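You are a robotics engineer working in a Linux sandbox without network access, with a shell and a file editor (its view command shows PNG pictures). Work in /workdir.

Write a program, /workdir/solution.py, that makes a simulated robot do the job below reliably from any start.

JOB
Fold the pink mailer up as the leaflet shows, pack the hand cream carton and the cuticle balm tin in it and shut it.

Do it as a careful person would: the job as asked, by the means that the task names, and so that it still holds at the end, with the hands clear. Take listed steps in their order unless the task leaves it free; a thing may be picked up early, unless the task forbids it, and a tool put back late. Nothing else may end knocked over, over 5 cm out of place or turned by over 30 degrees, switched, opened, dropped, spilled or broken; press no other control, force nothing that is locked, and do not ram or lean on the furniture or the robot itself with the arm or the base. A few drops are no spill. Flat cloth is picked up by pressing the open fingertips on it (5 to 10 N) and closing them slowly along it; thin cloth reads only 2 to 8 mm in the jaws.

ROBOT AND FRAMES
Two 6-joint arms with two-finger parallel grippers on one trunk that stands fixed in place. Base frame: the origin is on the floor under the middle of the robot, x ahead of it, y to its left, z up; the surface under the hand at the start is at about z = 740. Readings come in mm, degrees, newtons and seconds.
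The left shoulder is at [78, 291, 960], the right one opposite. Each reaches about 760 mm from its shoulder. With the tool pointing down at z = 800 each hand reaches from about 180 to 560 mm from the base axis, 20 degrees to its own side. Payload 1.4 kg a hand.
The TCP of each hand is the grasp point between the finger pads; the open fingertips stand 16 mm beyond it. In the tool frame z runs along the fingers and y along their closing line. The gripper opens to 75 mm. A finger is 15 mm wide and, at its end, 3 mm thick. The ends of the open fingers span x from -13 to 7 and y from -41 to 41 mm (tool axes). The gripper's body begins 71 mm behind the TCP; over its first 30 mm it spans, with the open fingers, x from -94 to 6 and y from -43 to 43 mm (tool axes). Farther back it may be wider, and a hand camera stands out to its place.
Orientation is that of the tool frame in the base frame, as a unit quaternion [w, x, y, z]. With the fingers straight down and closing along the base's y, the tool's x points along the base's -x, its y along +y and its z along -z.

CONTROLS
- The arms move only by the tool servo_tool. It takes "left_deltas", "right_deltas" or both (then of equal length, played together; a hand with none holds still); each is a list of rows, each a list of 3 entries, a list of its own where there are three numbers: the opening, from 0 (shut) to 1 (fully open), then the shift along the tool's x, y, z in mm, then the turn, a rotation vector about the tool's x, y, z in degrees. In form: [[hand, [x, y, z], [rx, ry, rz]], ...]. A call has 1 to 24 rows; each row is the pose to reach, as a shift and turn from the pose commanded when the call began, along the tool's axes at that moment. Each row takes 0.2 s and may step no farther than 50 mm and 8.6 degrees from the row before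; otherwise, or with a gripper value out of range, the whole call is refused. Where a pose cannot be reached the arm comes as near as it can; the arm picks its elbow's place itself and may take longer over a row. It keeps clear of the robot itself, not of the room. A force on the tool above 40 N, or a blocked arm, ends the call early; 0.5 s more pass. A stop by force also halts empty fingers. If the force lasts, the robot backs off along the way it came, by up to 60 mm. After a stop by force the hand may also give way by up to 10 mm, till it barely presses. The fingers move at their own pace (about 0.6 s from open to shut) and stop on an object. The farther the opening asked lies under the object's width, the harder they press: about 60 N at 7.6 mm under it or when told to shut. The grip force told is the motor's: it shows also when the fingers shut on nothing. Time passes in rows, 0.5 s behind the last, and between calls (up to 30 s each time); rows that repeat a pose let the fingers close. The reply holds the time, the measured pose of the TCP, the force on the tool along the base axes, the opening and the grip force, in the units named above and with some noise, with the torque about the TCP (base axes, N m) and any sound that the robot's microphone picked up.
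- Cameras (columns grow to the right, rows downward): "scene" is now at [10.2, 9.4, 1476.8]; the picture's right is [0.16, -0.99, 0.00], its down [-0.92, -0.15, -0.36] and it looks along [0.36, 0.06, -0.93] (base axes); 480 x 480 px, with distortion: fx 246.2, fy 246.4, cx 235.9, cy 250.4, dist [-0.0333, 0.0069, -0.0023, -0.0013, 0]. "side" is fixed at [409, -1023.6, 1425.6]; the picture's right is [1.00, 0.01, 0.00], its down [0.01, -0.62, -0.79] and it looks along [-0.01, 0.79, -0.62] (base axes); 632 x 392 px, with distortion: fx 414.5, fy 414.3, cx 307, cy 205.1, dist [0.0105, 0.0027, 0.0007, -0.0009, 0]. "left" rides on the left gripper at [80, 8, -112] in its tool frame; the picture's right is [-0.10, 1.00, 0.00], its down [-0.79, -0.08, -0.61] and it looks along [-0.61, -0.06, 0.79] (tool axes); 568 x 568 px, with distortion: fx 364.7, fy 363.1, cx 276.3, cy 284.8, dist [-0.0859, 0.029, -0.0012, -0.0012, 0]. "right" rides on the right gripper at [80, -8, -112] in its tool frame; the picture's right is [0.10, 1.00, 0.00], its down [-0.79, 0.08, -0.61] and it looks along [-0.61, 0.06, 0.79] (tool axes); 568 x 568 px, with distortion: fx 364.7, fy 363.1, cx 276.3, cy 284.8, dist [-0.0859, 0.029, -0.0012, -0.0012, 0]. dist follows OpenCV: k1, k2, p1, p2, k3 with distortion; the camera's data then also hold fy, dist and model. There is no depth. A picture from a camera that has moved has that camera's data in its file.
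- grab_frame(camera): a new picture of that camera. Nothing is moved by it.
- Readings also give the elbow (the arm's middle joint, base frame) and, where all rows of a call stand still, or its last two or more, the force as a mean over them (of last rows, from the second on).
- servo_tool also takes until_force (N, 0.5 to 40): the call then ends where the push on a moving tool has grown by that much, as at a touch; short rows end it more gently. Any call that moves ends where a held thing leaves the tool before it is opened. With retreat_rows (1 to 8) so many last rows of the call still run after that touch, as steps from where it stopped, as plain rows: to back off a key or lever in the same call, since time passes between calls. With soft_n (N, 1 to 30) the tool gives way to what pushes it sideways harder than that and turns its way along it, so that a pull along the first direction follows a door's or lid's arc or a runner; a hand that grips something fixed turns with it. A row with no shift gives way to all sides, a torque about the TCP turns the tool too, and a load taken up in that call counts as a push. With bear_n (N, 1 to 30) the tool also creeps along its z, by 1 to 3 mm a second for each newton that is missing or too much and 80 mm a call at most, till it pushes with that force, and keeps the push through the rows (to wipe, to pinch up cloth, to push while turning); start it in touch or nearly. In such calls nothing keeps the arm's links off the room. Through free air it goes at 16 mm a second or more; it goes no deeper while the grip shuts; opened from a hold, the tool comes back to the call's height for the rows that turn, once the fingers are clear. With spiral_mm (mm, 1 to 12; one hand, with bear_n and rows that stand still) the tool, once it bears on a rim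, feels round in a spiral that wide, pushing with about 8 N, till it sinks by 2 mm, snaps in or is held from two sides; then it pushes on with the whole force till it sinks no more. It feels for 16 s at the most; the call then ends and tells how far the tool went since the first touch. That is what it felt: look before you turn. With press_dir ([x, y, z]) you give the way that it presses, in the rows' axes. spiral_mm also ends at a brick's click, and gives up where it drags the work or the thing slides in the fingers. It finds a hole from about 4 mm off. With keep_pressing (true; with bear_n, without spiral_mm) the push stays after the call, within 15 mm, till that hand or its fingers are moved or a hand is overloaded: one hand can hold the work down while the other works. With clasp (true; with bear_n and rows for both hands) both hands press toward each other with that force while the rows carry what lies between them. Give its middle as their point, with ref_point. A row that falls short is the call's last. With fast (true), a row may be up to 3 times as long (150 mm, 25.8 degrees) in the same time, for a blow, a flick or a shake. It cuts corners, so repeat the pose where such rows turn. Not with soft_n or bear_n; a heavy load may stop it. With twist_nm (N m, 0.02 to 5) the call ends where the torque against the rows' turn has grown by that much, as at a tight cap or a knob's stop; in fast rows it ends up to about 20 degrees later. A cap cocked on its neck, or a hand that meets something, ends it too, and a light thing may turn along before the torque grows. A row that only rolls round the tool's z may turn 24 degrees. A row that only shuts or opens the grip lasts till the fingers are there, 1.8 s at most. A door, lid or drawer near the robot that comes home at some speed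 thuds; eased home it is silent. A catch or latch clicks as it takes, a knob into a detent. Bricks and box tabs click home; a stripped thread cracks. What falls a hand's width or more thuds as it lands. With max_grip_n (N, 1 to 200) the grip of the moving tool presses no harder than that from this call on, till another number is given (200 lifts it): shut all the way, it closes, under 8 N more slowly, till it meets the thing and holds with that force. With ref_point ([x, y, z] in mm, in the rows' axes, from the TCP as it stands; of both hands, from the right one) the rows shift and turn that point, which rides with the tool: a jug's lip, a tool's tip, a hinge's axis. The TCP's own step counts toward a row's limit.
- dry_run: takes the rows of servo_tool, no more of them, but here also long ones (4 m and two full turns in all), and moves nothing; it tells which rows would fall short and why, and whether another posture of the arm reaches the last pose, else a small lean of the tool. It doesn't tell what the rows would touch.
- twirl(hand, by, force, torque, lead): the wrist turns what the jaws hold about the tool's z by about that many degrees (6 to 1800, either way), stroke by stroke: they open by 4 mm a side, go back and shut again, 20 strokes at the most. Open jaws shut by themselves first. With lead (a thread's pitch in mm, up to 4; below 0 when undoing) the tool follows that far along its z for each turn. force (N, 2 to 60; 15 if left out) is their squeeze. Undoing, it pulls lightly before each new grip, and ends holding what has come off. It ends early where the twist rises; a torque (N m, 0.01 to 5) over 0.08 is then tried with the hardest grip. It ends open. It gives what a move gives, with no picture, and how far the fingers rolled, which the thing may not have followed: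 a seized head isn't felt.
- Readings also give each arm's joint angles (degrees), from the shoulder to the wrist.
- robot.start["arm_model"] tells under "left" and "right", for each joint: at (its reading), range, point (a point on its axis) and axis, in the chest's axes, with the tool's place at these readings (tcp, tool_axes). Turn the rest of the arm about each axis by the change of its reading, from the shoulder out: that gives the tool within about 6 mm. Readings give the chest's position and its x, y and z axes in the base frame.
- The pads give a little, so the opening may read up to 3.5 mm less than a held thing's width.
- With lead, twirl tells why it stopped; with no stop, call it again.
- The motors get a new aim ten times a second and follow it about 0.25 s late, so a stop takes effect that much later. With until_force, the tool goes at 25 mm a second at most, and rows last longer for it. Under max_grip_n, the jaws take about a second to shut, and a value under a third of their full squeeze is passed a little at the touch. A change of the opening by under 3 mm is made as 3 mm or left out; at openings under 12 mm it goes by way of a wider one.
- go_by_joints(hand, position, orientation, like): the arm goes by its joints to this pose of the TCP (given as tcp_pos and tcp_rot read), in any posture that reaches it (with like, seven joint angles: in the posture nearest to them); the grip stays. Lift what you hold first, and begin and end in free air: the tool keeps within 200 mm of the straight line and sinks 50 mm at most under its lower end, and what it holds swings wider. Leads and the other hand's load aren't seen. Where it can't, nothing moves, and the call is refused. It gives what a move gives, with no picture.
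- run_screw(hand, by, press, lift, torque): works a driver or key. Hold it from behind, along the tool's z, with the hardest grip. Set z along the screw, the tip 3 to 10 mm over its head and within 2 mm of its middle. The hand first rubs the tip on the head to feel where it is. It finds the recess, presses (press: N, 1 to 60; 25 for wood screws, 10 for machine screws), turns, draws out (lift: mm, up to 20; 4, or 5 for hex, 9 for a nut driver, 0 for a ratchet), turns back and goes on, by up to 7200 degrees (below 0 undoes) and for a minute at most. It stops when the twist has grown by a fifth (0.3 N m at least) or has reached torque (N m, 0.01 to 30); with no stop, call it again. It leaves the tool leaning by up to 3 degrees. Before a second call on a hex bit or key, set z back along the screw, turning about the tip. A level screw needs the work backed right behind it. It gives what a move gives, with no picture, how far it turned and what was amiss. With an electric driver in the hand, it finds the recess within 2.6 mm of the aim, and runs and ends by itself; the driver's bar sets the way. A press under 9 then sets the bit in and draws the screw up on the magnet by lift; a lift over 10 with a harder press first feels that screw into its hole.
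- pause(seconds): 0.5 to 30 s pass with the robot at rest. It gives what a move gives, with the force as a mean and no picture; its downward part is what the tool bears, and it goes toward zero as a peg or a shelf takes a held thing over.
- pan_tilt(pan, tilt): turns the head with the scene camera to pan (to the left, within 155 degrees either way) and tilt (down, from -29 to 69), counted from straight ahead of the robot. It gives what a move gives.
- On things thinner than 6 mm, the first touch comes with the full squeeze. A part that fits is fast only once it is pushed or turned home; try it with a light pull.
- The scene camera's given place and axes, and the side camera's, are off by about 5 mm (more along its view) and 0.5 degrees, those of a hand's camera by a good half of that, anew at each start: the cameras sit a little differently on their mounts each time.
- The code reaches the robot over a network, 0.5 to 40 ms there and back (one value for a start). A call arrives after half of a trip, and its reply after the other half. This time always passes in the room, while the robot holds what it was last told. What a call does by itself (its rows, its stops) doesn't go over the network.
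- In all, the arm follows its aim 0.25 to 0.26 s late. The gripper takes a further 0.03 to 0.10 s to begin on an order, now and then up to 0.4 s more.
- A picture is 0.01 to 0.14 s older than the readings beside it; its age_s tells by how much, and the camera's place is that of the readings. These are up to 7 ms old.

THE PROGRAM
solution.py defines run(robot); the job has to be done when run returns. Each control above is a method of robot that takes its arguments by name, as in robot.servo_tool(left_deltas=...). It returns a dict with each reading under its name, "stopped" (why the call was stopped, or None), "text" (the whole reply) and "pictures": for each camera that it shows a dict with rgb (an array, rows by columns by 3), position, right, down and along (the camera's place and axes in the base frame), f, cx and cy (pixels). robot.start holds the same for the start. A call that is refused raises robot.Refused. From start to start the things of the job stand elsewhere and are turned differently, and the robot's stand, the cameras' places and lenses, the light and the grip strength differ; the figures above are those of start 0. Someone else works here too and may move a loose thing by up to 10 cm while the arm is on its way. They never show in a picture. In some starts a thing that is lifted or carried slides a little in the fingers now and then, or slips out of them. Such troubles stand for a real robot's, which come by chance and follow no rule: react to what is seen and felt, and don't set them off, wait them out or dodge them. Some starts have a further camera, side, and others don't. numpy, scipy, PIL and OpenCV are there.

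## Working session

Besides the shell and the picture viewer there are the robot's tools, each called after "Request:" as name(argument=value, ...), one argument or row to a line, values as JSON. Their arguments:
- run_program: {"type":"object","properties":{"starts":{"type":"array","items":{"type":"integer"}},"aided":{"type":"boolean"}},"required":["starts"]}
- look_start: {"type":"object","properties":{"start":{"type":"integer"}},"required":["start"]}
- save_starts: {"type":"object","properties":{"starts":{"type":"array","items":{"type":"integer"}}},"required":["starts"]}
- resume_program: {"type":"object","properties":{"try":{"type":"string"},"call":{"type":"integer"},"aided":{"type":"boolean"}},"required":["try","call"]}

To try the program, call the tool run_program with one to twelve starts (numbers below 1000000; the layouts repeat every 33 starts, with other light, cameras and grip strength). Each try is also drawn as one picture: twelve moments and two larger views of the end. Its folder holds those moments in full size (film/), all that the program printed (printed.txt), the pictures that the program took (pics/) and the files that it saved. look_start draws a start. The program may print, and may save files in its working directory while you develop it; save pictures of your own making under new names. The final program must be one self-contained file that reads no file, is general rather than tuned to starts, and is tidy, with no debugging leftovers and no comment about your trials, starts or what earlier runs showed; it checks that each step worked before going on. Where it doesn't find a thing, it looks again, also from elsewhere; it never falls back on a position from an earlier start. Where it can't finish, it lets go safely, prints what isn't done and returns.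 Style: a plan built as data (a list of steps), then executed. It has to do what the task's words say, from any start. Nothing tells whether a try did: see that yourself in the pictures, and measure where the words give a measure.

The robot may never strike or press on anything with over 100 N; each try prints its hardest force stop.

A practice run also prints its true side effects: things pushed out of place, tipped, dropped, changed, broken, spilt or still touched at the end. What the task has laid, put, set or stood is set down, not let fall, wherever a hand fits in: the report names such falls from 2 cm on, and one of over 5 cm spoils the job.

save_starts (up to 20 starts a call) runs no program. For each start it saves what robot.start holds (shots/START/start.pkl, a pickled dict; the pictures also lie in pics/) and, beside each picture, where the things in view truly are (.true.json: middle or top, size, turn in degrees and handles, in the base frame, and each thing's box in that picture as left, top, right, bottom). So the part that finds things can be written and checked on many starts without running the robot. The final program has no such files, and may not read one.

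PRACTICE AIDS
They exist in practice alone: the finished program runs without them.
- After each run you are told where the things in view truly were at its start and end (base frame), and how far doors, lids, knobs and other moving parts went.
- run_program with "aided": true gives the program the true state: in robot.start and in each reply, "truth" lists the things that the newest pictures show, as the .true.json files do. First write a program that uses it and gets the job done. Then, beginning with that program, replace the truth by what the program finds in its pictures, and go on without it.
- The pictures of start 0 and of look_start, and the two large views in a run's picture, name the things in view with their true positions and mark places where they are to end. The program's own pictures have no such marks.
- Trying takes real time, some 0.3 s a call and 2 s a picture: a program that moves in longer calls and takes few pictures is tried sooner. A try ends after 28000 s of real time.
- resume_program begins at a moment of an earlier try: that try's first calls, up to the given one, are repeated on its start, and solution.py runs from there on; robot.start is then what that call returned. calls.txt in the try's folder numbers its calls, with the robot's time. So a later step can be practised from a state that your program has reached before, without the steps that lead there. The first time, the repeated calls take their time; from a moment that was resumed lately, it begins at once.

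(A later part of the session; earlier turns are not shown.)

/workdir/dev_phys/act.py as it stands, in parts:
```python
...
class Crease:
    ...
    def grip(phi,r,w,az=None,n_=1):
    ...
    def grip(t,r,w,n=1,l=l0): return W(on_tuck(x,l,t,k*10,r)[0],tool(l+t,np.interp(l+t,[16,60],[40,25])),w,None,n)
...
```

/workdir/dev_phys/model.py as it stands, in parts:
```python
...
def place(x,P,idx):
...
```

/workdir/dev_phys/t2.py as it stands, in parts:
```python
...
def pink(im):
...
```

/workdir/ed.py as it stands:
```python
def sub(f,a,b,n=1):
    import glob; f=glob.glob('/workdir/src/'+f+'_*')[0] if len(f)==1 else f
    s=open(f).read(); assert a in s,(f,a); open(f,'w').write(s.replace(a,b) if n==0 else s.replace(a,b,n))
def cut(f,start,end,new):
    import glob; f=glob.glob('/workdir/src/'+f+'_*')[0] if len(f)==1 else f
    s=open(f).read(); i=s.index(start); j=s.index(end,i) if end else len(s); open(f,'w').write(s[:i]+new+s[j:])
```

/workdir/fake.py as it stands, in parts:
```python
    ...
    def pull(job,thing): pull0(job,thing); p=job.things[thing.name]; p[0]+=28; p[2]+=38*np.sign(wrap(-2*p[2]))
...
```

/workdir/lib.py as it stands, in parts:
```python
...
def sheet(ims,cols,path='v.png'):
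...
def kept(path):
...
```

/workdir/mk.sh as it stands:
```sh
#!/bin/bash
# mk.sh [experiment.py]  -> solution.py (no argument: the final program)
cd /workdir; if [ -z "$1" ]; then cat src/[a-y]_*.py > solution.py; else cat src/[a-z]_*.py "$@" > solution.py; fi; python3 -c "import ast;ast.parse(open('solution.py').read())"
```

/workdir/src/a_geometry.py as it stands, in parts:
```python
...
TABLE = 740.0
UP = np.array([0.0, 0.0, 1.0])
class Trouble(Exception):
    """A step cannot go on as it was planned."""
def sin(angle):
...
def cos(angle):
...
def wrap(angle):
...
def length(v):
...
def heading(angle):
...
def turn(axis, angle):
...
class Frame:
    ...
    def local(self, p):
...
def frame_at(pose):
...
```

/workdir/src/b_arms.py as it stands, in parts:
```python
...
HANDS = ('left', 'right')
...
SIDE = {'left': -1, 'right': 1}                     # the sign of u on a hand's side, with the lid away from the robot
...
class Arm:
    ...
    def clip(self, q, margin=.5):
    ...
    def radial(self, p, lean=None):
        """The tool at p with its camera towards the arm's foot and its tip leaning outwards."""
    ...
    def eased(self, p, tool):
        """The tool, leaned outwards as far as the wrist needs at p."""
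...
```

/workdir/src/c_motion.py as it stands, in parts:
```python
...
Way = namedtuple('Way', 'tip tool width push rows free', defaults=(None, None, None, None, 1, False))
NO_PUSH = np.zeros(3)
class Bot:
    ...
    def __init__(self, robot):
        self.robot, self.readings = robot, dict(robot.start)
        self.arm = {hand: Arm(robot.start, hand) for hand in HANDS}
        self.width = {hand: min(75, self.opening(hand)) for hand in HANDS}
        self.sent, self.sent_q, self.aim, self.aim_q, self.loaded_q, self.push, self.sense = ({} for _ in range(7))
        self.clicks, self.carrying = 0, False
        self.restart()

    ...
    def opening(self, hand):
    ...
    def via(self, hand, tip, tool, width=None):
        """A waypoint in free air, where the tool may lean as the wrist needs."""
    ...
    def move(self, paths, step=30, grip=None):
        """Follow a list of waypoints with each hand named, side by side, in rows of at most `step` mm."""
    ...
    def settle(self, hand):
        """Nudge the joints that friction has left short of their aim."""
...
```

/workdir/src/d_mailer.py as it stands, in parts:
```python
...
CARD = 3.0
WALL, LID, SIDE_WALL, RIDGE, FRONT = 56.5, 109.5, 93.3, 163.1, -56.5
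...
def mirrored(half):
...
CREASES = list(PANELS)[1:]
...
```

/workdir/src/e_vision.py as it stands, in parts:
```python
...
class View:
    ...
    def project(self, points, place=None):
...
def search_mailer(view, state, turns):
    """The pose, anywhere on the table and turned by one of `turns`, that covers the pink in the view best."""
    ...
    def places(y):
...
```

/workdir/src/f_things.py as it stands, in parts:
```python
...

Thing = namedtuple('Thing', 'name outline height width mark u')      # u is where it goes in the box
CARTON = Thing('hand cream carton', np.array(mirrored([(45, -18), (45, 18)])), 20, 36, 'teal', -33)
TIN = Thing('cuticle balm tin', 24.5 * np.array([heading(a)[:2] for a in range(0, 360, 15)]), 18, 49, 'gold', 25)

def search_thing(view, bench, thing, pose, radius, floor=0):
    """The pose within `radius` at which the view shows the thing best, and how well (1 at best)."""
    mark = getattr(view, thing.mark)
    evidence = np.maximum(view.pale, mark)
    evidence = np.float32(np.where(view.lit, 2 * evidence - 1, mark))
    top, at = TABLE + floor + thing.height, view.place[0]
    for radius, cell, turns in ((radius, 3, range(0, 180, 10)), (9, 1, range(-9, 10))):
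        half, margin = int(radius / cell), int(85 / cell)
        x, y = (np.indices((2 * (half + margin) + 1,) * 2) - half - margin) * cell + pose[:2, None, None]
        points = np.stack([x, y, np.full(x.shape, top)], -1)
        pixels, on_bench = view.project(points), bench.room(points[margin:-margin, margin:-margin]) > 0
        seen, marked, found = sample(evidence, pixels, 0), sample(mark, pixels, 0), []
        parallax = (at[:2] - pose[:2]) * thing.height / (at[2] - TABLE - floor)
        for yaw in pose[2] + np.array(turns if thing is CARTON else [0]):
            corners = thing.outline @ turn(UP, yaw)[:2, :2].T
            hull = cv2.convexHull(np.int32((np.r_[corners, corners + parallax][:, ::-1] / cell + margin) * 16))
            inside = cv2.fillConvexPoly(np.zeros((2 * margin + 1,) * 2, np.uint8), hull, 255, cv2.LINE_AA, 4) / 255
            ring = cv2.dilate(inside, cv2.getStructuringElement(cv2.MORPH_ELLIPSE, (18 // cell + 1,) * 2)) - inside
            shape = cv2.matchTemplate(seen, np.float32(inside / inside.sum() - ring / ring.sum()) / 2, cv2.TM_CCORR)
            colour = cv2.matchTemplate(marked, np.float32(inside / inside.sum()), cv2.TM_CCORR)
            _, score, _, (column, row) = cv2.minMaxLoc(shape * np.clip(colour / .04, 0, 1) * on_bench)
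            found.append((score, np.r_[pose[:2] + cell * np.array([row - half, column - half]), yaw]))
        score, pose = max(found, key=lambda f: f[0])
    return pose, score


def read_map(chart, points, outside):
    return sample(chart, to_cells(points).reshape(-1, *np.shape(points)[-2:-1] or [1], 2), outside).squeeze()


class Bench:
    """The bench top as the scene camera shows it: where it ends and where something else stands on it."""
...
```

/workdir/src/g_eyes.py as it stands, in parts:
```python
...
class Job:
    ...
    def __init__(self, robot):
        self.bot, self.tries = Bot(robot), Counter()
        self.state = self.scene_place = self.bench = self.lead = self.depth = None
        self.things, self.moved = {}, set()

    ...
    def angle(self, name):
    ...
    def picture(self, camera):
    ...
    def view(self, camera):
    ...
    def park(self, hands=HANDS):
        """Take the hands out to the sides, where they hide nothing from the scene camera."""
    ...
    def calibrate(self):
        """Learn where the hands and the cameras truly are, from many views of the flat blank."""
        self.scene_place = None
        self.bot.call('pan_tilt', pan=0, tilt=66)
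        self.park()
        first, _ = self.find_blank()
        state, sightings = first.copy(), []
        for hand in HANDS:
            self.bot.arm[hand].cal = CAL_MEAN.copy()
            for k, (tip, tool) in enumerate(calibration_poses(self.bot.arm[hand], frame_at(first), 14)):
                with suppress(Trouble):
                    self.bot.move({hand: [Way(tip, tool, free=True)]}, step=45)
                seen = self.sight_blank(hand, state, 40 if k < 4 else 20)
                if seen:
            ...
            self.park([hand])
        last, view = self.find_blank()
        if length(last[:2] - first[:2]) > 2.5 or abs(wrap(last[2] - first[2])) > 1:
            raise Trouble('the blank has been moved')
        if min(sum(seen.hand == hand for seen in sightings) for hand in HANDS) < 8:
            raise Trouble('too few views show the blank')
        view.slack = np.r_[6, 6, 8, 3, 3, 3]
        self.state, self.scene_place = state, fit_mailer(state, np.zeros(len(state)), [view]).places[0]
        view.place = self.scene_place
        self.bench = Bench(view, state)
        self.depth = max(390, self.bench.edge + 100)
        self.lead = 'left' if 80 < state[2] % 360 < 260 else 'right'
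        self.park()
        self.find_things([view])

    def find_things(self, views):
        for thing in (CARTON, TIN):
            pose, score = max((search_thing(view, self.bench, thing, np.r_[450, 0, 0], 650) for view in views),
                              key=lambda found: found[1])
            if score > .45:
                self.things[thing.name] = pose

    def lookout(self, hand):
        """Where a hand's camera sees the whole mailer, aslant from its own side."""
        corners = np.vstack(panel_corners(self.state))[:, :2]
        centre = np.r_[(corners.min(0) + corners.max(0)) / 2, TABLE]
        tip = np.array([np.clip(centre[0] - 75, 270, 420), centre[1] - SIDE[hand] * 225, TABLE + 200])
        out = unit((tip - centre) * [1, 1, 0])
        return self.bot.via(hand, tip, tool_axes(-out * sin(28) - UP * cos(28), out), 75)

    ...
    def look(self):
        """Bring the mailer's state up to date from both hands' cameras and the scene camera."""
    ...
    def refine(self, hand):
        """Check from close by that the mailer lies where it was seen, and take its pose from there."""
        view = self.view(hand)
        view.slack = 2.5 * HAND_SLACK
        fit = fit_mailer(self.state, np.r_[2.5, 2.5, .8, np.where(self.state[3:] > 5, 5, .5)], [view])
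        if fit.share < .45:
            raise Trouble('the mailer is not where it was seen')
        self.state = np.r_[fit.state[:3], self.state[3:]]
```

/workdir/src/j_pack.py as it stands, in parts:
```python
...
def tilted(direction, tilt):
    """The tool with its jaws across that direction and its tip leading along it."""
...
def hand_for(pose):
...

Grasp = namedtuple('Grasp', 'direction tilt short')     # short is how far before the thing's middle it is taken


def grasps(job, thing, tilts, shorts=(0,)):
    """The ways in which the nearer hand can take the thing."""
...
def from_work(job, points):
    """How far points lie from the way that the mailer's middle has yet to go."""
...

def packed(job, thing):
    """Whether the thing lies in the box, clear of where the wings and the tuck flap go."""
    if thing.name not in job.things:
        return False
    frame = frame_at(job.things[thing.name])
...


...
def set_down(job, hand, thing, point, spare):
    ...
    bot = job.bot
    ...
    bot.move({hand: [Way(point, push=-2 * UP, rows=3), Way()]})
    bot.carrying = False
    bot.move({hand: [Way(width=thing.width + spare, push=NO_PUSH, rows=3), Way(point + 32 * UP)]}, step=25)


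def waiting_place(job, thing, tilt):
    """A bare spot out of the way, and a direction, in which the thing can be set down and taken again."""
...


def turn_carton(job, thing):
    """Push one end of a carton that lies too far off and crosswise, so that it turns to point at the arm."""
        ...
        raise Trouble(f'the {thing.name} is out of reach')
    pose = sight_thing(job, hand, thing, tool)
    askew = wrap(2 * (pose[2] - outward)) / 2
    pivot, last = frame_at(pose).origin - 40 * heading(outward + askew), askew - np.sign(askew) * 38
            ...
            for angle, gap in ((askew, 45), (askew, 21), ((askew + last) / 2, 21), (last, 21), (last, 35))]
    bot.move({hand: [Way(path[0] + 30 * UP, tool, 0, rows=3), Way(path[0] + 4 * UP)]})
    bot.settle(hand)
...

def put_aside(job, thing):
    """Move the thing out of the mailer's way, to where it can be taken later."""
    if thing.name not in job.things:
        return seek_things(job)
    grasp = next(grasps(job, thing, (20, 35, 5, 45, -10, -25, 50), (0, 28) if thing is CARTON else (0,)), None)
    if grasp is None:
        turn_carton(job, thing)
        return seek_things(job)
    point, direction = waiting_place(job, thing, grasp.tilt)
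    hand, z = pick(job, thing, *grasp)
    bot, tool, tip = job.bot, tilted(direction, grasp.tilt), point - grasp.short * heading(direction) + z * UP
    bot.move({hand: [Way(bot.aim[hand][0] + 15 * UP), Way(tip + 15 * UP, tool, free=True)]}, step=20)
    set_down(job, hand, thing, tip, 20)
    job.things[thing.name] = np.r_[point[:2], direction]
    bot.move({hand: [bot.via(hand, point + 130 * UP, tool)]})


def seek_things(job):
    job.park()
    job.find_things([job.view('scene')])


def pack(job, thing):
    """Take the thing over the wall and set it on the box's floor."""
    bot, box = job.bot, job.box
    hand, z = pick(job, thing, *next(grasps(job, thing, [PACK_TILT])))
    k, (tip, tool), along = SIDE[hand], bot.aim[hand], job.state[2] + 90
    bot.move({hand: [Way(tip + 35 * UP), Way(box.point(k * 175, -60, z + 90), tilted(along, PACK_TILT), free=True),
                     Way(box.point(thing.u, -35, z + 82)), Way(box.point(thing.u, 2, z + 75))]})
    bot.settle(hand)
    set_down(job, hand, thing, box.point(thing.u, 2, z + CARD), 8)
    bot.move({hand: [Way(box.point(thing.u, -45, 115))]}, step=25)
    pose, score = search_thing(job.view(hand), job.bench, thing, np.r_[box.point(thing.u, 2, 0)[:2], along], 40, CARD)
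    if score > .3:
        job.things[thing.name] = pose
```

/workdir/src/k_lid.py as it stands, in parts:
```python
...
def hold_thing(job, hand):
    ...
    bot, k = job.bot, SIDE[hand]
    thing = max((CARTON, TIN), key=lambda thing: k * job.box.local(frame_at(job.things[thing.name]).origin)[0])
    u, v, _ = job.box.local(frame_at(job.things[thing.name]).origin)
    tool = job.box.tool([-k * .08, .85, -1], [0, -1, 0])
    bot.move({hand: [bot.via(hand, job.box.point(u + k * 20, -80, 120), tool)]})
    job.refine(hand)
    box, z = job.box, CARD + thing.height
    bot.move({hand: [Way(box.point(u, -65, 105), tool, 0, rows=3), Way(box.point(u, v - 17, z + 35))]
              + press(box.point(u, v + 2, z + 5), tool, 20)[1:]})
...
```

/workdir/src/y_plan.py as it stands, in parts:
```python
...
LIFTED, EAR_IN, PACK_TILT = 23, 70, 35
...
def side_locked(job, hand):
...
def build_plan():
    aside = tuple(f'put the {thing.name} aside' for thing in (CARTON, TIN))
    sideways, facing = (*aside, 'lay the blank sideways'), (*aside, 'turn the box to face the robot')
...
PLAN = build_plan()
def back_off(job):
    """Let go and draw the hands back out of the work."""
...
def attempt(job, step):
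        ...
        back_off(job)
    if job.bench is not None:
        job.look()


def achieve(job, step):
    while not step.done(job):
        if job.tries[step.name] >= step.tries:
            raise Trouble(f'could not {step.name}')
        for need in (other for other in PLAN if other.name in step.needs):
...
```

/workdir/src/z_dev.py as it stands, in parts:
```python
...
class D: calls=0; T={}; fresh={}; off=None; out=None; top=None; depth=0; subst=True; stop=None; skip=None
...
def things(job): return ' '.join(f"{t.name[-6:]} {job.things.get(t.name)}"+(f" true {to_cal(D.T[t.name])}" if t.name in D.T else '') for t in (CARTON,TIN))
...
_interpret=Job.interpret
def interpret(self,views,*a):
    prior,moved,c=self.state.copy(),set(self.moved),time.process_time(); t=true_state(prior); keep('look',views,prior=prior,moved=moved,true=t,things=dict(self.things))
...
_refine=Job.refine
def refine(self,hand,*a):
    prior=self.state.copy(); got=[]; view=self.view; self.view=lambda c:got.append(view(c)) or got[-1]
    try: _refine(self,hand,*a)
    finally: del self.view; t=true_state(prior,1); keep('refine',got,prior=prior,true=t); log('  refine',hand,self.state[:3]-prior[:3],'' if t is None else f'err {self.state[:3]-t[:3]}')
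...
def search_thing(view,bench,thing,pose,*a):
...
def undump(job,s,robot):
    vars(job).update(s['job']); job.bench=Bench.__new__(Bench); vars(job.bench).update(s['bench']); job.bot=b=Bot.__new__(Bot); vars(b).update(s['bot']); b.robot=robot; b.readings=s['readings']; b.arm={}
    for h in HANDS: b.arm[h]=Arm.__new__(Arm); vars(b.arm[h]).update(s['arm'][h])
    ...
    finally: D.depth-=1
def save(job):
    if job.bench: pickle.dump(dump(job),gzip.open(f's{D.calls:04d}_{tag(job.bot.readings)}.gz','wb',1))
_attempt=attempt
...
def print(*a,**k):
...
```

View /workdir/v.png

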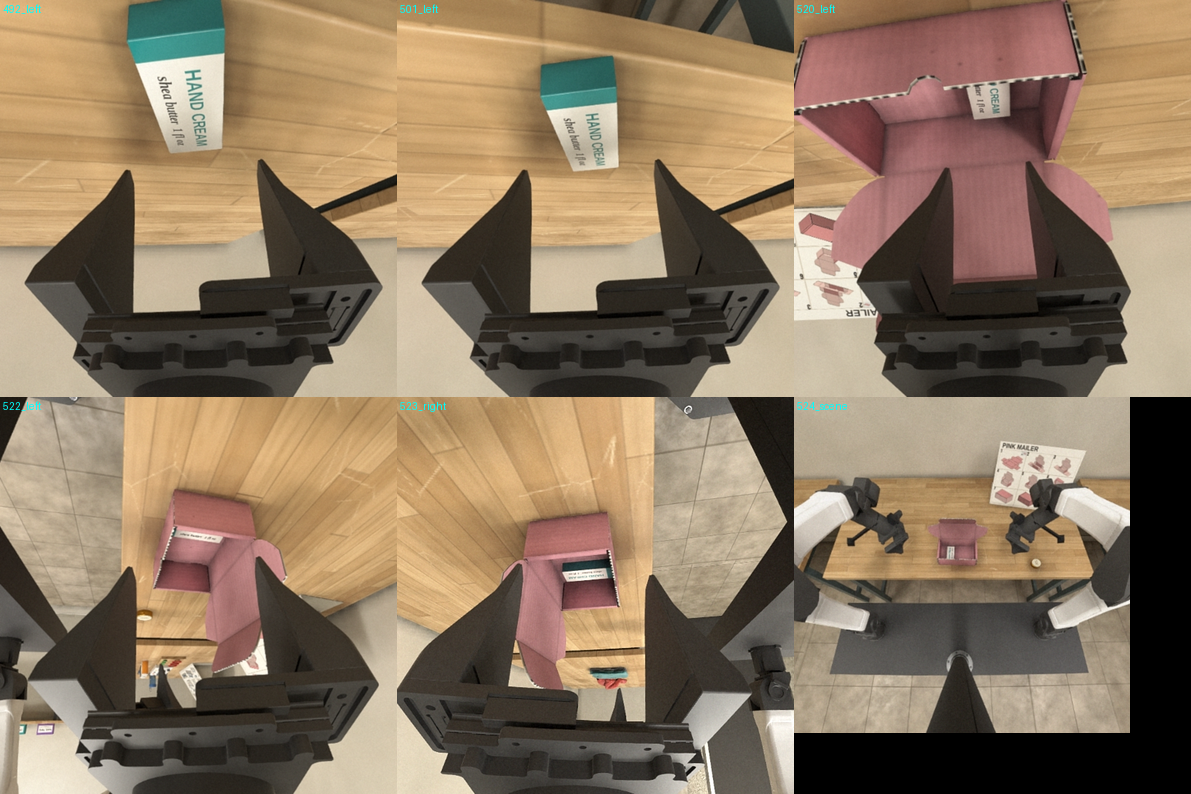

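```bash
cd /workdir && python3 - <<'E'
exec(open('ed.py').read())
cut('j','def packed(job','def waiting_place(','''def in_box(job, thing):
    if thing.name not in job.things or not side_locked(job, 'left'):
        return False
    u, v, _ = job.box.local(frame_at(job.things[thing.name]).origin)
    return abs(u) < SIDE_WALL and abs(v) < WALL


def packed(job, thing):
    return thing in job.packed


def ready(job, thing):
    """Whether the thing is in the box, or lies out of the way where it can be taken as the box needs it."""
    return packed(job, thing) or in_box(job, thing) or (
        thing.name in job.things and from_work(job, job.things[thing.name]) > 325
        and any(grasps(job, thing, [PACK_TILT])))


def look_into_box(job, hand, thing):
    """The thing's pose on the box's floor, and how well the hand's camera sees it there from above."""
    box, k = job.box, SIDE[hand]
    job.bot.move({hand: [job.bot.via(hand, box.point(k * 10, -45, 135), box.tool([0, .15, -1], [k, 0, 0]), 75)]})
    return search_thing(job.refine(hand), job.bench, thing, job.state[:3], 75, CARD)


def look_at(job, hand, thing, pose):
    """The thing's pose on the bench near this one, and how well the hand's camera sees it there from above."""
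    arm, point = job.bot.arm[hand], frame_at(pose).origin
    tool = arm.eased(point + 100 * UP, arm.radial(point, 0))
    job.bot.move({hand: [job.bot.via(hand, point - 110 * tool[:, 2], tool, 75)]})
    return search_thing(job.view(hand), job.bench, thing, pose, 120)


def sight_thing(job, hand, thing):
    """Take the thing's pose from close by."""
    inside, pose = in_box(job, thing), job.things.pop(thing.name)
    seen, score = look_into_box(job, hand, thing) if inside else look_at(job, hand, thing, pose)
    if score < .4:
        raise Trouble(f'the {thing.name} is not where it was seen')
    job.things[thing.name] = seen
    if length(seen[:2] - pose[:2]) > 22:
        raise Trouble(f'the {thing.name} lies elsewhere than it was seen')
    return seen


def seek_thing(job, thing):
    """Look for the thing with the scene camera, then in the box, then all over the bench with the hands' cameras."""
    def sightings():
        job.park()
        yield search_bench(job.view('scene'), job.bench, thing)
        if side_locked(job, 'left'):
            yield look_into_box(job, 'left', thing)
        for hand, (x, y) in product(HANDS, ((260, 480), (300, 300), (380, 170), (480, 330))):
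            point = np.array([x, -SIDE[hand] * y, TABLE + 290])
            job.bot.move({hand: [job.bot.via(hand, point, job.bot.arm[hand].radial(point, 0), 75)]})
            yield search_bench(job.view(hand), job.bench, thing)
            job.park([hand])

    pose = next((pose for pose, score in sightings() if score > .45), None)
    if pose is None:
        raise Trouble(f'the {thing.name} is not in sight')
    job.things[thing.name] = pose


def pick(job, thing, direction, tilt, short):
    """Feel for the ground beside the thing and take it by its sides; gives the hand and its height in the grip."""
    bot, hand = job.bot, hand_for(job.things[thing.name])
    pose = sight_thing(job, hand, thing)
    if thing is CARTON:
        direction += wrap(2 * (pose[2] - direction)) / 2
    point, tool = frame_at(pose).origin - short * heading(direction), tilted(direction, tilt)
    bot.move({hand: [bot.via(hand, point + 115 * UP - 45 * heading(direction), tool, min(75, thing.width + 26)),
                     bot.via(hand, point + 78 * UP, tool)]})
    for z in (32, 16):
        bot.move({hand: [Way(point + z * UP, tool, rows=2)]})
        bot.settle(hand)
    bot.move({hand: [Way(point + 2 * UP, push=-2.5 * UP), Way(rows=2)]})
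    touch = bot.tip(hand)[0][2] - TABLE
    bot.move({hand: [Way(point + (touch + 3) * UP, push=NO_PUSH), Way(width=0, rows=6)]}, grip=25)
    if not 15 < bot.opening(hand) < thing.width + 4:
        raise Trouble(f'the grip missed the {thing.name}')
    del job.things[thing.name]
    bot.carrying = Load(hand, thing, *bot.aim[hand])
    return hand, bot.tip(hand)[0][2] - TABLE - touch + 4


def set_down(bot, point, spare):
    """Lower the load till it stands, with the fingertips at that point, and let it go."""
    hand, thing = bot.carrying[:2]
    bot.move({hand: [Way(point + 12 * UP)]}, step=20)
    bot.settle(hand)
    bot.move({hand: [Way(point, push=-2 * UP, rows=3), Way()]})
    bot.carrying = None
    bot.move({hand: [Way(width=thing.width + spare, push=NO_PUSH, rows=3), Way(point + 32 * UP)]}, step=25)


def put_back(bot):
    """Set the load down where it was taken."""
    hand, _, tip, tool = bot.carrying
    here = bot.tip(hand)[0]
    high = np.r_[here[:2], max(here[2], TABLE + 90)]
    bot.move({hand: [Way(high, push=NO_PUSH), Way(tip + 85 * UP, tool, free=True)]}, step=20)
    set_down(bot, tip, 8)


''')
sub('j',"# short is how far before the thing's middle it is taken\n","# short is how far before the thing's middle it is taken\nLoad = namedtuple('Load', 'hand thing tip tool')        # what a hand carries, and the pose in which it took it\n")
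sub('j',"    pose = sight_thing(job, hand, thing, tool)\n","    pose = sight_thing(job, hand, thing)\n")
sub('j',"    bot.move({hand: [Way(path[0] + 30 * UP, tool, 0, rows=3), Way(path[0] + 4 * UP)]})","    bot.move({hand: [bot.via(hand, path[0] + 60 * UP, tool, 0), Way(path[0] + 30 * UP, tool), Way(path[0] + 4 * UP)]})\n    del job.things[thing.name]")
cut('j','def put_aside(',None,'''def put_aside(job, thing):
    """Move the thing out of the mailer's way, to where it can be taken later."""
    if thing.name not in job.things:
        return seek_thing(job, thing)
    grasp = next(grasps(job, thing, (20, 35, 5, 45, -10, -25, 50), (0, 28) if thing is CARTON else (0,)), None)
    if grasp is None:
        turn_carton(job, thing)
        return seek_thing(job, thing)
    point, direction = waiting_place(job, thing, grasp.tilt)
    hand, z = pick(job, thing, *grasp)
    bot, tool, tip = job.bot, tilted(direction, grasp.tilt), point - grasp.short * heading(direction) + z * UP
    bot.move({hand: [Way(bot.aim[hand][0] + 15 * UP), Way(tip + 15 * UP, tool, free=True)]}, step=20)
    set_down(bot, tip, 20)
    pose, score = look_at(job, hand, thing, np.r_[point[:2], direction])
    if score > .4:
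        job.things[thing.name] = pose


def pack(job, thing):
    """Take the thing over the wall and set it on the box's floor, clear of where the wings and the tuck flap go."""
    bot, box, along, inside = job.bot, job.box, job.state[2] + 90, in_box(job, thing)
    hand, z = pick(job, thing, *(Grasp(along, PACK_TILT, 0) if inside else next(grasps(job, thing, [PACK_TILT]))))
    tip, tool = bot.aim[hand][0], tilted(along, PACK_TILT)
    if inside:
        bot.move({hand: [Way(tip + 12 * UP), Way(box.point(thing.u, 2, z + 15), tool)]}, step=15)
    else:
        bot.move({hand: [Way(tip + 35 * UP), Way(box.point(SIDE[hand] * 175, -60, z + 90), tool, free=True),
                         Way(box.point(thing.u, -60, z + 90))]})
        job.refine(hand)
        box = job.box
        bot.move({hand: [Way(box.point(thing.u, -30, z + 82)), Way(box.point(thing.u, 1, z + 75), rows=3)]})
        bot.settle(hand)
    set_down(bot, box.point(thing.u, 3, z + CARD), 8)
    bot.move({hand: [Way(box.point(thing.u, -5, 80)), Way(box.point(thing.u, -50, 120))]}, step=25)
    pose, score = look_into_box(job, hand, thing)
    if score > .4:
        u, v, _ = np.transpose([job.box.local(frame_at(pose).point(*corner, 0)) for corner in thing.outline])
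        if np.abs(u).max() < 78 and v.min() > -50 and v.max() < 60:
            job.packed[thing] = u.mean(), v.mean()
        else:
            job.things[thing.name] = pose


''')
sub('f',"Thing = namedtuple('Thing', 'name outline height width mark u')      # u is where it goes in the box\nCARTON = Thing('hand cream carton', np.array(mirrored([(45, -18), (45, 18)])), 20, 36, 'teal', -33)\nTIN = Thing('cuticle balm tin', 24.5 * np.array([heading(a)[:2] for a in range(0, 360, 15)]), 18, 49, 'gold', 25)",
"Thing = namedtuple('Thing', 'name outline height width mark u')      # u is where it goes in the box\nCARTON = Thing('hand cream carton', tuple(mirrored([(45, -18), (45, 18)])), 20, 36, 'teal', -33)\nTIN = Thing('cuticle balm tin', tuple((24.5 * cos(a), 24.5 * sin(a)) for a in range(0, 360, 15)), 18, 49, 'gold', 25)")
sub('f',"def read_map(",'''def search_bench(view, bench, thing):
    return search_thing(view, bench, thing, np.r_[450, 0, 0], 650)


def read_map(''')
cut('g','        self.find_things([view])','    def lookout','''        for thing in (CARTON, TIN):
            pose, score = search_bench(view, self.bench, thing)
            if score > .45:
                self.things[thing.name] = pose

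''')
sub('g',"        view.place = self.scene_place\n        self.bench = Bench(view, state)","        view.place = self.scene_place\n        self.bench = Bench(view, state)")
sub('g',"        self.park()\n        for thing in","        for thing in")
sub('g',"self.things, self.moved = {}, set()","self.things, self.packed, self.moved = {}, {}, set()")
sub('g',"        self.state = np.r_[fit.state[:3], self.state[3:]]\n","        self.state, view.place = np.r_[fit.state[:3], self.state[3:]], fit.places[0]\n        return view\n")
sub('g',"    def interpret(self",'''    def look_again(self):
        """Seek the mailer all over the bench, with every folded crease in doubt, and look from where it is found."""
        self.park()
        self.state = search_mailer(self.view('scene'), self.state, range(-180, 180, 6))[0]
        self.moved |= {name for name in CREASES if self.angle(name) > 5}
        self.look()

    def interpret(self''')
sub('c',"self.clicks, self.carrying = 0, False","self.clicks, self.carrying = 0, None")
sub('k',"""    thing = max((CARTON, TIN), key=lambda thing: k * job.box.local(frame_at(job.things[thing.name]).origin)[0])
    u, v, _ = job.box.local(frame_at(job.things[thing.name]).origin)
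""","""    thing, (u, v) = max(job.packed.items(), key=lambda item: k * item[1][0])
""")
sub('y',"    bot.carrying = False\n","""    if bot.carrying and bot.opening(bot.carrying.hand) > 15:
        with suppress(Trouble):
            put_back(bot)
    bot.carrying = None
""")
sub('y',"""    if job.bench is not None:
        job.look()
""","""    if job.bench is not None:
        try:
            job.look()
        except Trouble as trouble:
            print(f'after "{step.name}": {trouble}')
            back_off(job)
            job.look_again()
""")
sub('src/z_dev.py',"    try: _refine(self,hand,*a)","    try: return _refine(self,hand,*a)")
sub('src/z_dev.py',"vars(job).update(s['job']);","job.packed={}; vars(job).update(s['job']);")
sub('src/z_dev.py',"def save(job):","def save(job):\n    if job.bot.carrying is False: job.bot.carrying=None")
E
grep -n "find_things\|seek_things" src/*.py fake.py; cat fake.py | head -70
```

```text
fake.py:9:    job.interpret=job.refine=job.view=job.find_things=lambda *a:None; globals()['search_thing']=lambda v,b,t,p,*a:(p,1)
# python3 fake.py START [first-step substring] : kinematic run of the whole plan
exec(open('/workdir/lib.py').read()); exec(open('/workdir/fk.py').read())
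def fake_run(s,quiet=False,upto=None,edge=None):
    r=Fake(s); job=Job(r); T=truth(s); job.state=np.r_[true_pose(s),np.zeros(16)]
    pic=start(s)['pictures']['scene']; job.bench=b=Bench(View(pic,read_camera(pic),SCENE_SLACK),job.state); job.depth=edge or max(390,b.edge+100); job.lead='left' if 80<job.state[2]%360<260 else 'right'
    P=map_points(); Y=T['pink mailer']['centre'][1]; b.room_map=np.float32(np.clip(np.minimum(P[...,0]-b.edge,620-abs(P[...,1])),0,None))
    b.gap_map[:int(560/4)]=np.maximum(b.gap_map[:int(560/4)],20); b.gap_map[:,int(800/4):]=np.maximum(b.gap_map[:,int(800/4):],20)
    job.things={t.name:np.r_[T[t.name]['centre'][:2],T[t.name]['yaw']] for t in (CARTON,TIN)}; job.park()
    job.interpret=job.refine=job.view=job.find_things=lambda *a:None; globals()['search_thing']=lambda v,b,t,p,*a:(p,1)
    op=job.bot.opening; job.bot.opening=lambda h:30; seen=[job.state.copy()]; r.state=lambda:seen[0] if not quiet else None
    r.moving=lambda:[i for n in job.moved for i in carried_by(n)] if 'look' not in r.tag else (); job.interpret=lambda v:job.moved.clear()
    def pull(job,thing): pull0(job,thing); p=job.things[thing.name]; p[0]+=28; p[2]+=38*np.sign(wrap(-2*p[2]))
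    globals()['turn_carton']=pull; done=[]
    def att(job,step):
        r.tag=step.name; t=r.t; job.tries[step.name]+=1; done.append(step.name.split()[0]+step.name.split()[2][0]); seen[0]=job.state.copy()
        try: step.action(job,*step.argument); seen[0]=job.state.copy(); r.tag+=' (look)'; job.look()
        except Trouble as e: print(s,'TROUBLE',step.name,e,traceback.extract_tb(e.__traceback__)[1].lineno); job.bot.restart()
        if not quiet: print(f'{step.name} {r.t-t:.0f}s',job.state[:3])
        r.report('#' if quiet else '')
    globals()['attempt']=att
    try:
        for st in PLAN[1:upto]: achieve(job,st)
    except Trouble as e: print(s,e)
    print(s,*done,round(r.t),r.n)
import traceback; pull0=turn_carton; Arm.give=lambda s,q,p:np.zeros(6)
if __name__=='__main__': fake_run(int(sys.argv[1]),'q' in sys.argv,int(sys.argv[-1]) if len(sys.argv)>2 and sys.argv[-1]!='q' else None)
```

```bash
cd /workdir && python3 - <<'E'
exec(open('ed.py').read())
sub('fake.py',"job.view=job.find_things=lambda *a:None;","job.view=lambda *a:None; globals()['seek_thing']=lambda *a:None;")
sub('fake.py',"def pull(job,thing): pull0(job,thing); p=job.things[thing.name];","def pull(job,thing): p=job.things[thing.name]; pull0(job,thing); job.things[thing.name]=p;")
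sub('fake.py',"globals()['search_thing']=lambda v,b,t,p,*a:(p,1)","globals()['search_thing']=lambda v,b,t,p,*a:(np.r_[job.box.point(t.u,2,0)[:2],p[2]+90] if len(a)>1 else p,1)")
E
python3 fake.py 3 2>&1 | tail -32 | cut -c1-200; cat > e1.py <<'E'
D.stop='fold the left wing'
PLAN[:]=[s._replace(tries=3) if s.name.startswith('pack') else s for s in PLAN]
E
./mk.sh e1.py
```

```text
turn the box to face the robot 18s [420.   0. -90.]
lift the left side 18s [420.   0. -90.]
lift the left side 20s [420.   0. -90.]
lift the right side 18s [420.   0. -90.]
lift the right side 20s [420.   0. -90.]
fold the left ears in 58s [420.   0. -90.]
  ~~ fold the left ears in l rail/LI 2[-90,-17,22]
fold the right ears in 59s [420.   0. -90.]
  ~~ fold the right ears in r finger/RBE -0[125,81,22]
set the walls upright 33s [420.   0. -90.]
raise the left side 40s [420.   0. -90.]
  ~~ raise the left side r rail/front 3[-13,-2,4]
raise the right side 40s [420.   0. -90.]
  ~~ raise the right side l rail/front 3[13,-2,4]
roll the left side in 65s [420.   0. -90.]
  ~~ roll the left side in r rail/front 3[-13,-2,4]
  ~~ roll the left side in l rail/LFE -1[-88,35,14]
roll the right side in 65s [420.   0. -90.]
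  ~~ roll the right side in l rail/front 3[13,-2,4]
  ~~ roll the right side in r rail/RFE -1[88,35,14]
pack the hand cream carton 40s [420.   0. -90.]
  ~~ pack the hand cream carton l bar/LFE 4[-33,4,0] bar/LT 1[-33,4,0] bar/LI -1[-33,4,0]
pack the cuticle balm tin 38s [420.   0. -90.]
  ~~ pack the cuticle balm tin r bar/RT 2[25,4,0] bar/RI 1[25,4,0]
fold the left wing 41s [420.   0. -90.]
  ~~ fold the left wing ## cam/housing 7[-39,59,118],[23,8,24]
fold the right wing 41s [420.   0. -90.]
  ~~ fold the right wing l rail/LW 0[-31,8,26]
fold the tuck flap 36s [420.   0. -90.]
shut the lid 45s [420.   0. -90.]
  ~~ shut the lid l rail/tuck 3[21,63,137]
3 puth putc layb liftf liftf liftt liftt raiseb foldf turnb turnb liftl liftl liftr liftr foldl foldr setw raisel raiser rolll rollr packh packc foldl foldr foldt shutl 944 444
```

Request:
resume_program(
  try="runs/072_start28",
  call=435,
  aided=true,
)

```text
start 28: the program crashed; ended at 957 s after 56 calls; force stops 0; side effects: none; picture: runs/074_start28/film.png
truly, at the start (base frame, mm): pink mailer middle [454.0, 17.0, 741.0], turned -60.0 degrees; hand cream carton middle [680.0, 358.0, 750.0], turned -60.0 degrees; pink mailer inside top [458.0, 19.0, 743.0], turned -60.0 degrees; cuticle balm tin middle [566.0, -309.0, 749.0], turned -163.0 degrees; pink mailer front wall middle [378.0, -27.0, 741.0], turned to 0.0 degrees (shut 90.0, open 0.0); pink mailer right front ear middle [437.0, -126.0, 741.0], turned to -0.0 degrees (shut 90.0, open 0.0); pink mailer left front ear middle [322.0, 73.0, 741.0], turned to -0.0 degrees (shut 90.0, open 0.0); pink mailer right outer wall middle [517.0, -91.0, 741.0], turned to -0.0 degrees (shut 90.0, open 0.0); pink mailer right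 wall top middle [534.0, -121.0, 741.0], turned to 0.0 degrees (shut 90.0, open 0.0); pink mailer left outer wall middle [392.0, 125.0, 741.0], turned to -0.0 degrees (shut 90.0, open 0.0); pink mailer left inner wall middle [357.0, 185.0, 741.0], turned to 0.0 degrees (shut 90.0, open 0.0); pink mailer right inner wall middle [551.0, -151.0, 741.0], turned to 0.0 degrees (shut 90.0, open 0.0); pink mailer left wall top middle [374.0, 156.0, 741.0], turned to 0.0 degrees (shut 90.0, open 0.0); pink mailer back wall middle [530.0, 61.0, 741.0], turned to -0.0 degrees (shut 90.0, open 0.0); pink mailer right back ear middle [587.0, -39.0, 741.0], turned to 0.0 degrees (shut 90.0, open 0.0); pink mailer left back ear middle [472.0, 160.0, 741.0], turned to 0.0 degrees (shut 90.0, open 0.0)
truly, at the end (base frame, mm): pink mailer middle [439.0, 14.0, 741.0], turned -95.0 degrees; hand cream carton middle [443.0, 44.0, 753.0], turned -4.0 degrees; pink mailer inside top [443.0, 13.0, 743.0], turned -95.0 degrees; cuticle balm tin middle [386.0, -385.0, 749.0], turned -180.0 degrees; pink mailer right lid wing middle [489.0, -96.0, 860.0], turned to 0.1 degrees (shut 90.0, open 0.0); pink mailer left lid wing middle [507.0, 113.0, 860.0], turned to 0.3 degrees (shut 90.0, open 0.0); pink mailer right wall top middle [432.0, -76.0, 805.0], turned to 79.9 degrees (shut 90.0, open 0.0); pink mailer left wall top middle [447.0, 103.0, 805.0], turned to 90.2 degrees (shut 90.0, open 0.0); pink mailer left front ear middle [415.0, 106.0, 772.0], turned to 89.5 degrees (shut 90.0, open 0.0); pink mailer right outer wall middle [432.0, -80.0, 773.0], turned to 89.6 degrees (shut 90.0, open 0.0); pink mailer right inner wall middle [432.0, -72.0, 775.0], turned to 99.3 degrees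 (shut 90.0, open 0.0); pink mailer left outer wall middle [447.0, 107.0, 773.0], turned to 89.6 degrees (shut 90.0, open 0.0); pink mailer left inner wall middle [447.0, 100.0, 774.0], turned to 89.1 degrees (shut 90.0, open 0.0); pink mailer right back ear middle [463.0, -79.0, 772.0], turned to 89.5 degrees (shut 90.0, open 0.0); pink mailer left back ear middle [479.0, 101.0, 772.0], turned to 89.5 degrees (shut 90.0, open 0.0); pink mailer tuck flap middle [488.0, 9.0, 940.0], turned to 24.1 degrees (shut 90.0, open 0.0)
truly, parts that move: pink mailer front wall turns from 90 (shut) to 0 (open) degrees: 0 at the start, 0 to 89.2 on the way, 89.2 at the end; pink mailer right front ear turns from 90 (shut) to 0 (open) degrees: -0 at the start, -0 to 89.5 on the way, 89.5 at the end; pink mailer left front ear turns from 90 (shut) to 0 (open) degrees: -0 at the start, -0 to 89.5 on the way, 89.5 at the end; pink mailer right outer wall turns from 90 (shut) to 0 (open) degrees: -0 at the start, -0 to 89.6 on the way, 89.6 at the end; pink mailer right wall top turns from 90 (shut) to 0 (open) degrees: 0 at the start, 0 to 80 on the way, 79.9 at the end; pink mailer left outer wall turns from 90 (shut) to 0 (open) degrees: -0 at the start, -0 to 89.6 on the way, 89.6 at the end; pink mailer left inner wall turns from 90 (shut) to 0 (open) degrees: 0 at the start, 0 to 89.1 on the way, 89.1 at the end; pink mailer right inner wall turns from 90 (shut) to 0 (open) degrees: 0 at the start, 0 to 99.3 on the way, 99.3 at the end
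Traceback (most recent call last):
  File "solution.py", line 1959, in run
    try: _run(robot); log('END')
         ~~~~^^^^^^^
  File "solution.py", line 1849, in run
    achieve(job, undone[0])
    ~~~~~~~^^^^^^^^^^^^^^^^
  File "solution.py", line 1945, in achieve
    try: _achieve(job,step)
         ~~~~~~~~^^^^^^^^^^
  File "solution.py", line 1842, in achieve
    attempt(job, step)
    ~~~~~~~^^^^^^^^^^^
  File "solution.py", line 1979, in attempt
    D.job=job; D.trace=next((v for k,v in D.traced.items() if step.name.startswith(k)),0); _attempt2(job,step)
                                                                                           ~~~~~~~~~^^^^^^^^^^
  File "solution.py", line 1952, in attempt
    save(job); log('STEP',step.name,f"t={job.bot.readings['t']:.0f}"); _attempt(job,step)
    ~~~~^^^^^
  File "solution.py", line 1949, in save
    if job.bench: pickle.dump(dump(job),gzip.open(f's{D.calls:04d}_{tag(job.bot.readings)}.gz','wb',1))
                  ~~~~~~~~~~~^^^^^^^^^^^^^^^^^^^^^^^^^^^^^^^^^^^^^^^^^^^^^^^^^^^^^^^^^^^^^^^^^^^^^^^^^^
_pickle.PicklingError: Can't pickle <class '<run_path>.Thing'>: import of module '<run_path>' failed
```

```bash
cd /workdir && ./lg.sh 074; python3 mont.py 074_start28 "t" 5 0.45 0 0 0 0
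```

```text
== runs/074_start28

435 pack hand cream carton: 437 thing carton [360. 394. 18.4] 0.84 err [5.4 1.6 0.1] 464 thing carton [418.7 36.8 357.6] 0.58 err [-6.2 -1.7 361.4] [429.5 2.4 266.3] err[-1.4 -0.9 0.4] front=89 back=89 tuck=24 LFE=90 LBE=90 LO=90 LT=90 LI=89 RFE=90 RBE=90 RO=90 RT=80(-3) RI=99
468 pack hand cream carton: 470 thing carton [419.8 38.8 357. ] 0.60 err [-5.1 0.3 360.7] 487 refine left [-1.5 1. -1.9] err [3.8 -5.6 0.8] 487 thing carton [434.3 35.8 357.1] 0.61 err [5.4 -2.6 361.8] [424.6 8.5 264.3] err[-0.3 -0.4 -0.1] front=89 back=89 tuck=24 LFE=90 LBE=90 LO=90 LT=90 LI=89 RFE=90 RBE=90 RO=90 RT=80(-3) RI=99 491 Traceback (most recent call last):  File "solution.py", line 1959, in run  try: _run(robot); log('END')  ~~~~^^^^^^^  File "solution.py", line 1849, in run  achieve(job, undone[0])  ~~~~~~~^^^^^^^^^^^^^^^^  File "solution.py", line 1945, in achieve  try: _achieve(job,step)  ~~~~~~~~^^^^^^^^^^  File "solution.py", line 1842, in achieve  attempt(job, step)  ~~~~~~~^^^^^^^^^^^  File "solution.py", line 1979, in attempt  D.job=job; D.trace=next((v for k,v in D.traced.items() if step.name.startswith(k)),0); _attempt2(job,step)  ~~~~~~~~~^^^^^^^^^^  File "solution.py", line 1952, in attempt
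    save(job); log('STEP',step.name,f"t={job.bot.readings['t']:.0f}"); _attempt(job,step):  ~~~~^^^^^  File "solution.py", line 1949, in save  if job.bench: pickle.dump(dump(job),gzip.open(f's{D.calls:04d}_{tag(job.bot.readings)}.gz','wb',1))  ~~~~~~~~~~~^^^^^^^^^^^^^^^^^^^^^^^^^^^^^^^^^^^^^^^^^^^^^^^^^^^^^^^^^^^^^^^^^^^^^^^^^^
_pickle.PicklingError: Can't pickle <class '<run_path>.Thing'>: import of module '<run_path>' failed 
(1275, 510) 9
```

```bash
cd /workdir && cat > t3.py <<'E'
exec(open('lib.py').read())
def tocal(k,t):
    p=np.array([*t['centre'][:2],t['yaw']],float); a,b=k['off']; return np.r_[b[:2]+turn(UP,b[2]-a[2])[:2,:2]@(p[:2]-a[:2]),p[2]+b[2]-a[2]]
def draw(im,v,thing,pose,floor,col):
    f=frame_at(pose)
    for z in (floor,floor+thing.height): cv2.polylines(im,[np.int32(v.project(np.array([f.point(*c,z) for c in thing.outline]))*16)],True,col,1,cv2.LINE_AA,4)
class B: room=staticmethod(lambda p:np.ones(p.shape[:2]))
if __name__=='__main__':
  ims=[]
  for f in sorted(glob.glob(f'runs/{sys.argv[1]}/k*thing.pkl')):
    k=kept(f); v=k['views'][0]; thing=CARTON if 'carton' in k['name'] else TIN; p,s=search_thing(v,B,thing,k['pose'],*k['args']); fl=k['args'][1] if len(k['args'])>1 else 0
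    im=v.picture['rgb'].copy(); t=tocal(k,k['T'][k['name']]); draw(im,v,thing,p,fl,(255,0,0)); draw(im,v,thing,t,fl,(0,0,255)); c=np.int32(np.clip(v.project(frame_at(t).origin),150,418))
    ev=np.dstack([v.pale,getattr(v,thing.mark),v.lit*.3])*255
    ims+=[a[c[1]-150:c[1]+150,c[0]-150:c[0]+150] for a in (im,ev)]; print(f[-20:],p,t,s,v.place[0])
  sheet(ims,4)
E
python3 t3.py 074_start28
```

```text
rt28/k0437_thing.pkl [360.  394.   18.4] [354.6 392.4  18.3] 0.84135502576828 [303.3 383.9 975.8]
rt28/k0464_thing.pkl [418.7  36.8 357.6] [425.   38.5  -3.7] 0.5776818990707397 [ 379.8   93.  1003. ]
rt28/k0470_thing.pkl [419.8  38.8 357. ] [425.   38.5  -3.7] 0.595608651638031 [ 378.4   93.8 1003.5]
rt28/k0487_thing.pkl [434.3  35.8 357.1] [429.   38.4  -4.7] 0.6057829856872559 [ 380.9   93.7 1001.5]
```

View /workdir/v.png

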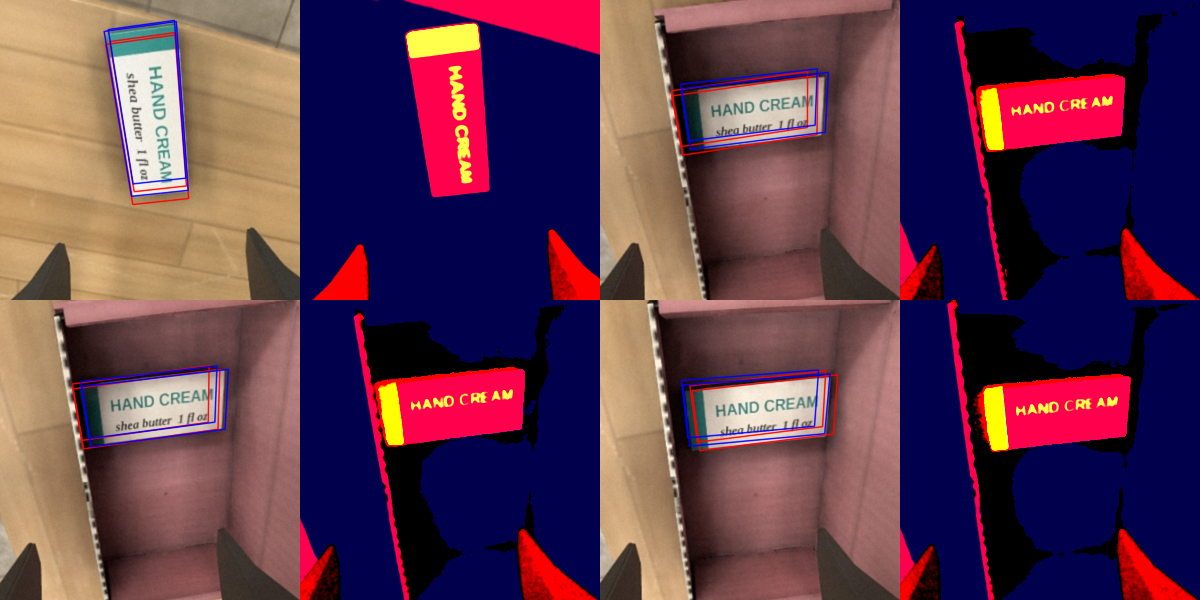

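```bash
cd /workdir && python3 - <<'E'
exec(open('ed.py').read())
sub('f',"""        parallax = (at[:2] - pose[:2]) * thing.height / (at[2] - TABLE - floor)
""","")
sub('f',"""            hull = cv2.convexHull(np.int32((np.r_[corners, corners + parallax][:, ::-1] / cell + margin) * 16))
""","""            foot = corners + (at[:2] - pose[:2] - corners) * thing.height / (at[2] - TABLE - floor)
            hull = cv2.convexHull(np.int32((np.r_[corners, foot][:, ::-1] / cell + margin) * 16))
""")
sub('f',"""    evidence = np.maximum(view.pale, mark)
    evidence = np.float32(np.where(view.lit, 2 * evidence - 1, mark))
""","""    evidence = np.float32(np.where(view.lit, 2 * np.maximum(view.pale, mark) - 1, mark - (view.pink > .3)))
""")
sub('j',"return thing in job.packed","return thing.name in job.packed")
sub('j',"job.packed[thing] = u.mean(), v.mean()","job.packed[thing.name] = u.mean(), v.mean(), CARD + thing.height")
sub('k',"    thing, (u, v) = max(job.packed.items(), key=lambda item: k * item[1][0])\n","    u, v, z = max(job.packed.values(), key=lambda top: k * top[0])\n")
sub('k',"    box, z = job.box, CARD + thing.height\n","    box = job.box\n")
sub('src/z_dev.py',"    if job.bot.carrying is False: job.bot.carrying=None\n","")
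E
python3 t3.py 074_start28; cat t2.py | head -30; python3 - <<'E'
exec(open('/workdir/lib.py').read())
k=kept('/workdir/runs/074_start28/k0464_thing.pkl'); v=k['views'][0]
print(np.percentile(v.light,85), np.percentile(v.pink[~v.lit],[5,25,50,75,95]))
sheet([v.picture['rgb'],np.dstack([v.pink*200,v.lit*80,(v.pink>.3)*120])],2)
E
```

```text
rt28/k0437_thing.pkl [355.  393.   18.4] [354.6 392.4  18.3] 0.8820903301239014 [303.3 383.9 975.8]
rt28/k0464_thing.pkl [422.7  35.8 354.6] [425.   38.5  -3.7] 0.8272271156311035 [ 379.8   93.  1003. ]
rt28/k0470_thing.pkl [422.8  38.8 356. ] [425.   38.5  -3.7] 0.8298171162605286 [ 378.4   93.8 1003.5]
rt28/k0487_thing.pkl [429.3  34.8 356.1] [429.   38.4  -4.7] 0.9153912663459778 [ 380.9   93.7 1001.5]
exec(open('/workdir/fake.py').read().replace("if __name__=='__main__'","if 0"))
REC=[]; chk=Fake.check
def check(s,m):
    if s.tag in('roll the left side in','fold the left ears in','set the walls upright') and 'left' in m: REC.append((s.tag,s.q['left'].copy(),s.w['left'],s.state().copy()))
Fake.check=check; fake_run(3,False,17) if 0 else None
import io,contextlib
with contextlib.redirect_stdout(io.StringIO()): fake_run(3,False,17)
st=start(3); A={h:Arm(st,h) for h in HANDS}; x=REC[-1][3]; box=frame_at(x)
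L=[(parts(A['left'],q,w),A['left'].pose(q)) for t,q,w,_ in REC[::2]]; L=[l for l in L if box.local(l[1][0])[0]>-130]; print(len(L))
LW=np.array([p+Q@[-44,0,-144] for _,(p,Q) in L]); LP=np.vstack([np.c_[p,np.full(len(p),r)] for P,_ in L for n,(p,r) in P.items() if n not in('forearm',)]); LP=LP[box.local(LP[:,:3])[:,0]>-75]
S=[changed(x,{'right front ear':95,'right back ear':95,'front':88,'back':88,'right outer':90,'right top':85,'right inner':95,'tuck':30,'lid':3}),changed(x,{'right front ear':0,'right back ear':0,'front':80,'back':80,'tuck':30,'lid':3,'right outer':0,'right top':0,'right inner':30})]
def cloud(x):
    out=[]
    for n,f in panel_frames(x).items():
        if n=='floor' or 'left' in n: continue
        o=np.float32(PANELS[n].outline); g=[(u,v,1.5) for u in np.linspace(o[:,0].min(),o[:,0].max(),int(np.ptp(o[:,0])/4)+2) for v in np.linspace(o[:,1].min(),o[:,1].max(),int(np.ptp(o[:,1])/4)+2) if cv2.pointPolygonTest(o,(u,v),True)>-.1]; out+=[f.point(*p) for p in g]
    return np.array(out)
from scipy.spatial import cKDTree
tree=cKDTree(np.vstack([cloud(s) for s in S])); trees=[(cKDTree(LP[LP[:,3]==r,:3]),r) for r in set(LP[:,3])]
def ev(u,v,a,b,c):
    tool=box.tool([-a,b,-1],[c,-1,0]); q=A['right'].solve(box.point(u,v,3),tool)
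    if q is None or q[3]>84: return [-99]*3,''
    P=parts(A['right'],q,0); p,Q=A['right'].pose(q); d={n:tree.query(p_)[0].min()-r-1.5 for n,(p_,r) in P.items()}
    return [d['housing'],min(v for n,v in d.items() if n!='housing'),np.linalg.norm(LW-(p+Q@[-44,0,-144]),axis=1).min()-147,min(t.query(p_)[0].min()-r-r2 for p_,r in P.values() for t,r2 in trees)],min((n for n in d if n!='housing'),key=d.get)




for tk in (30,22,15):
  tree=cKDTree(np.vstack([cloud(changed(s,{'tuck':tk})) for s in S])); print(tk)
155.60336 [-0.1 -0.   0.   0.1  0.9]
```

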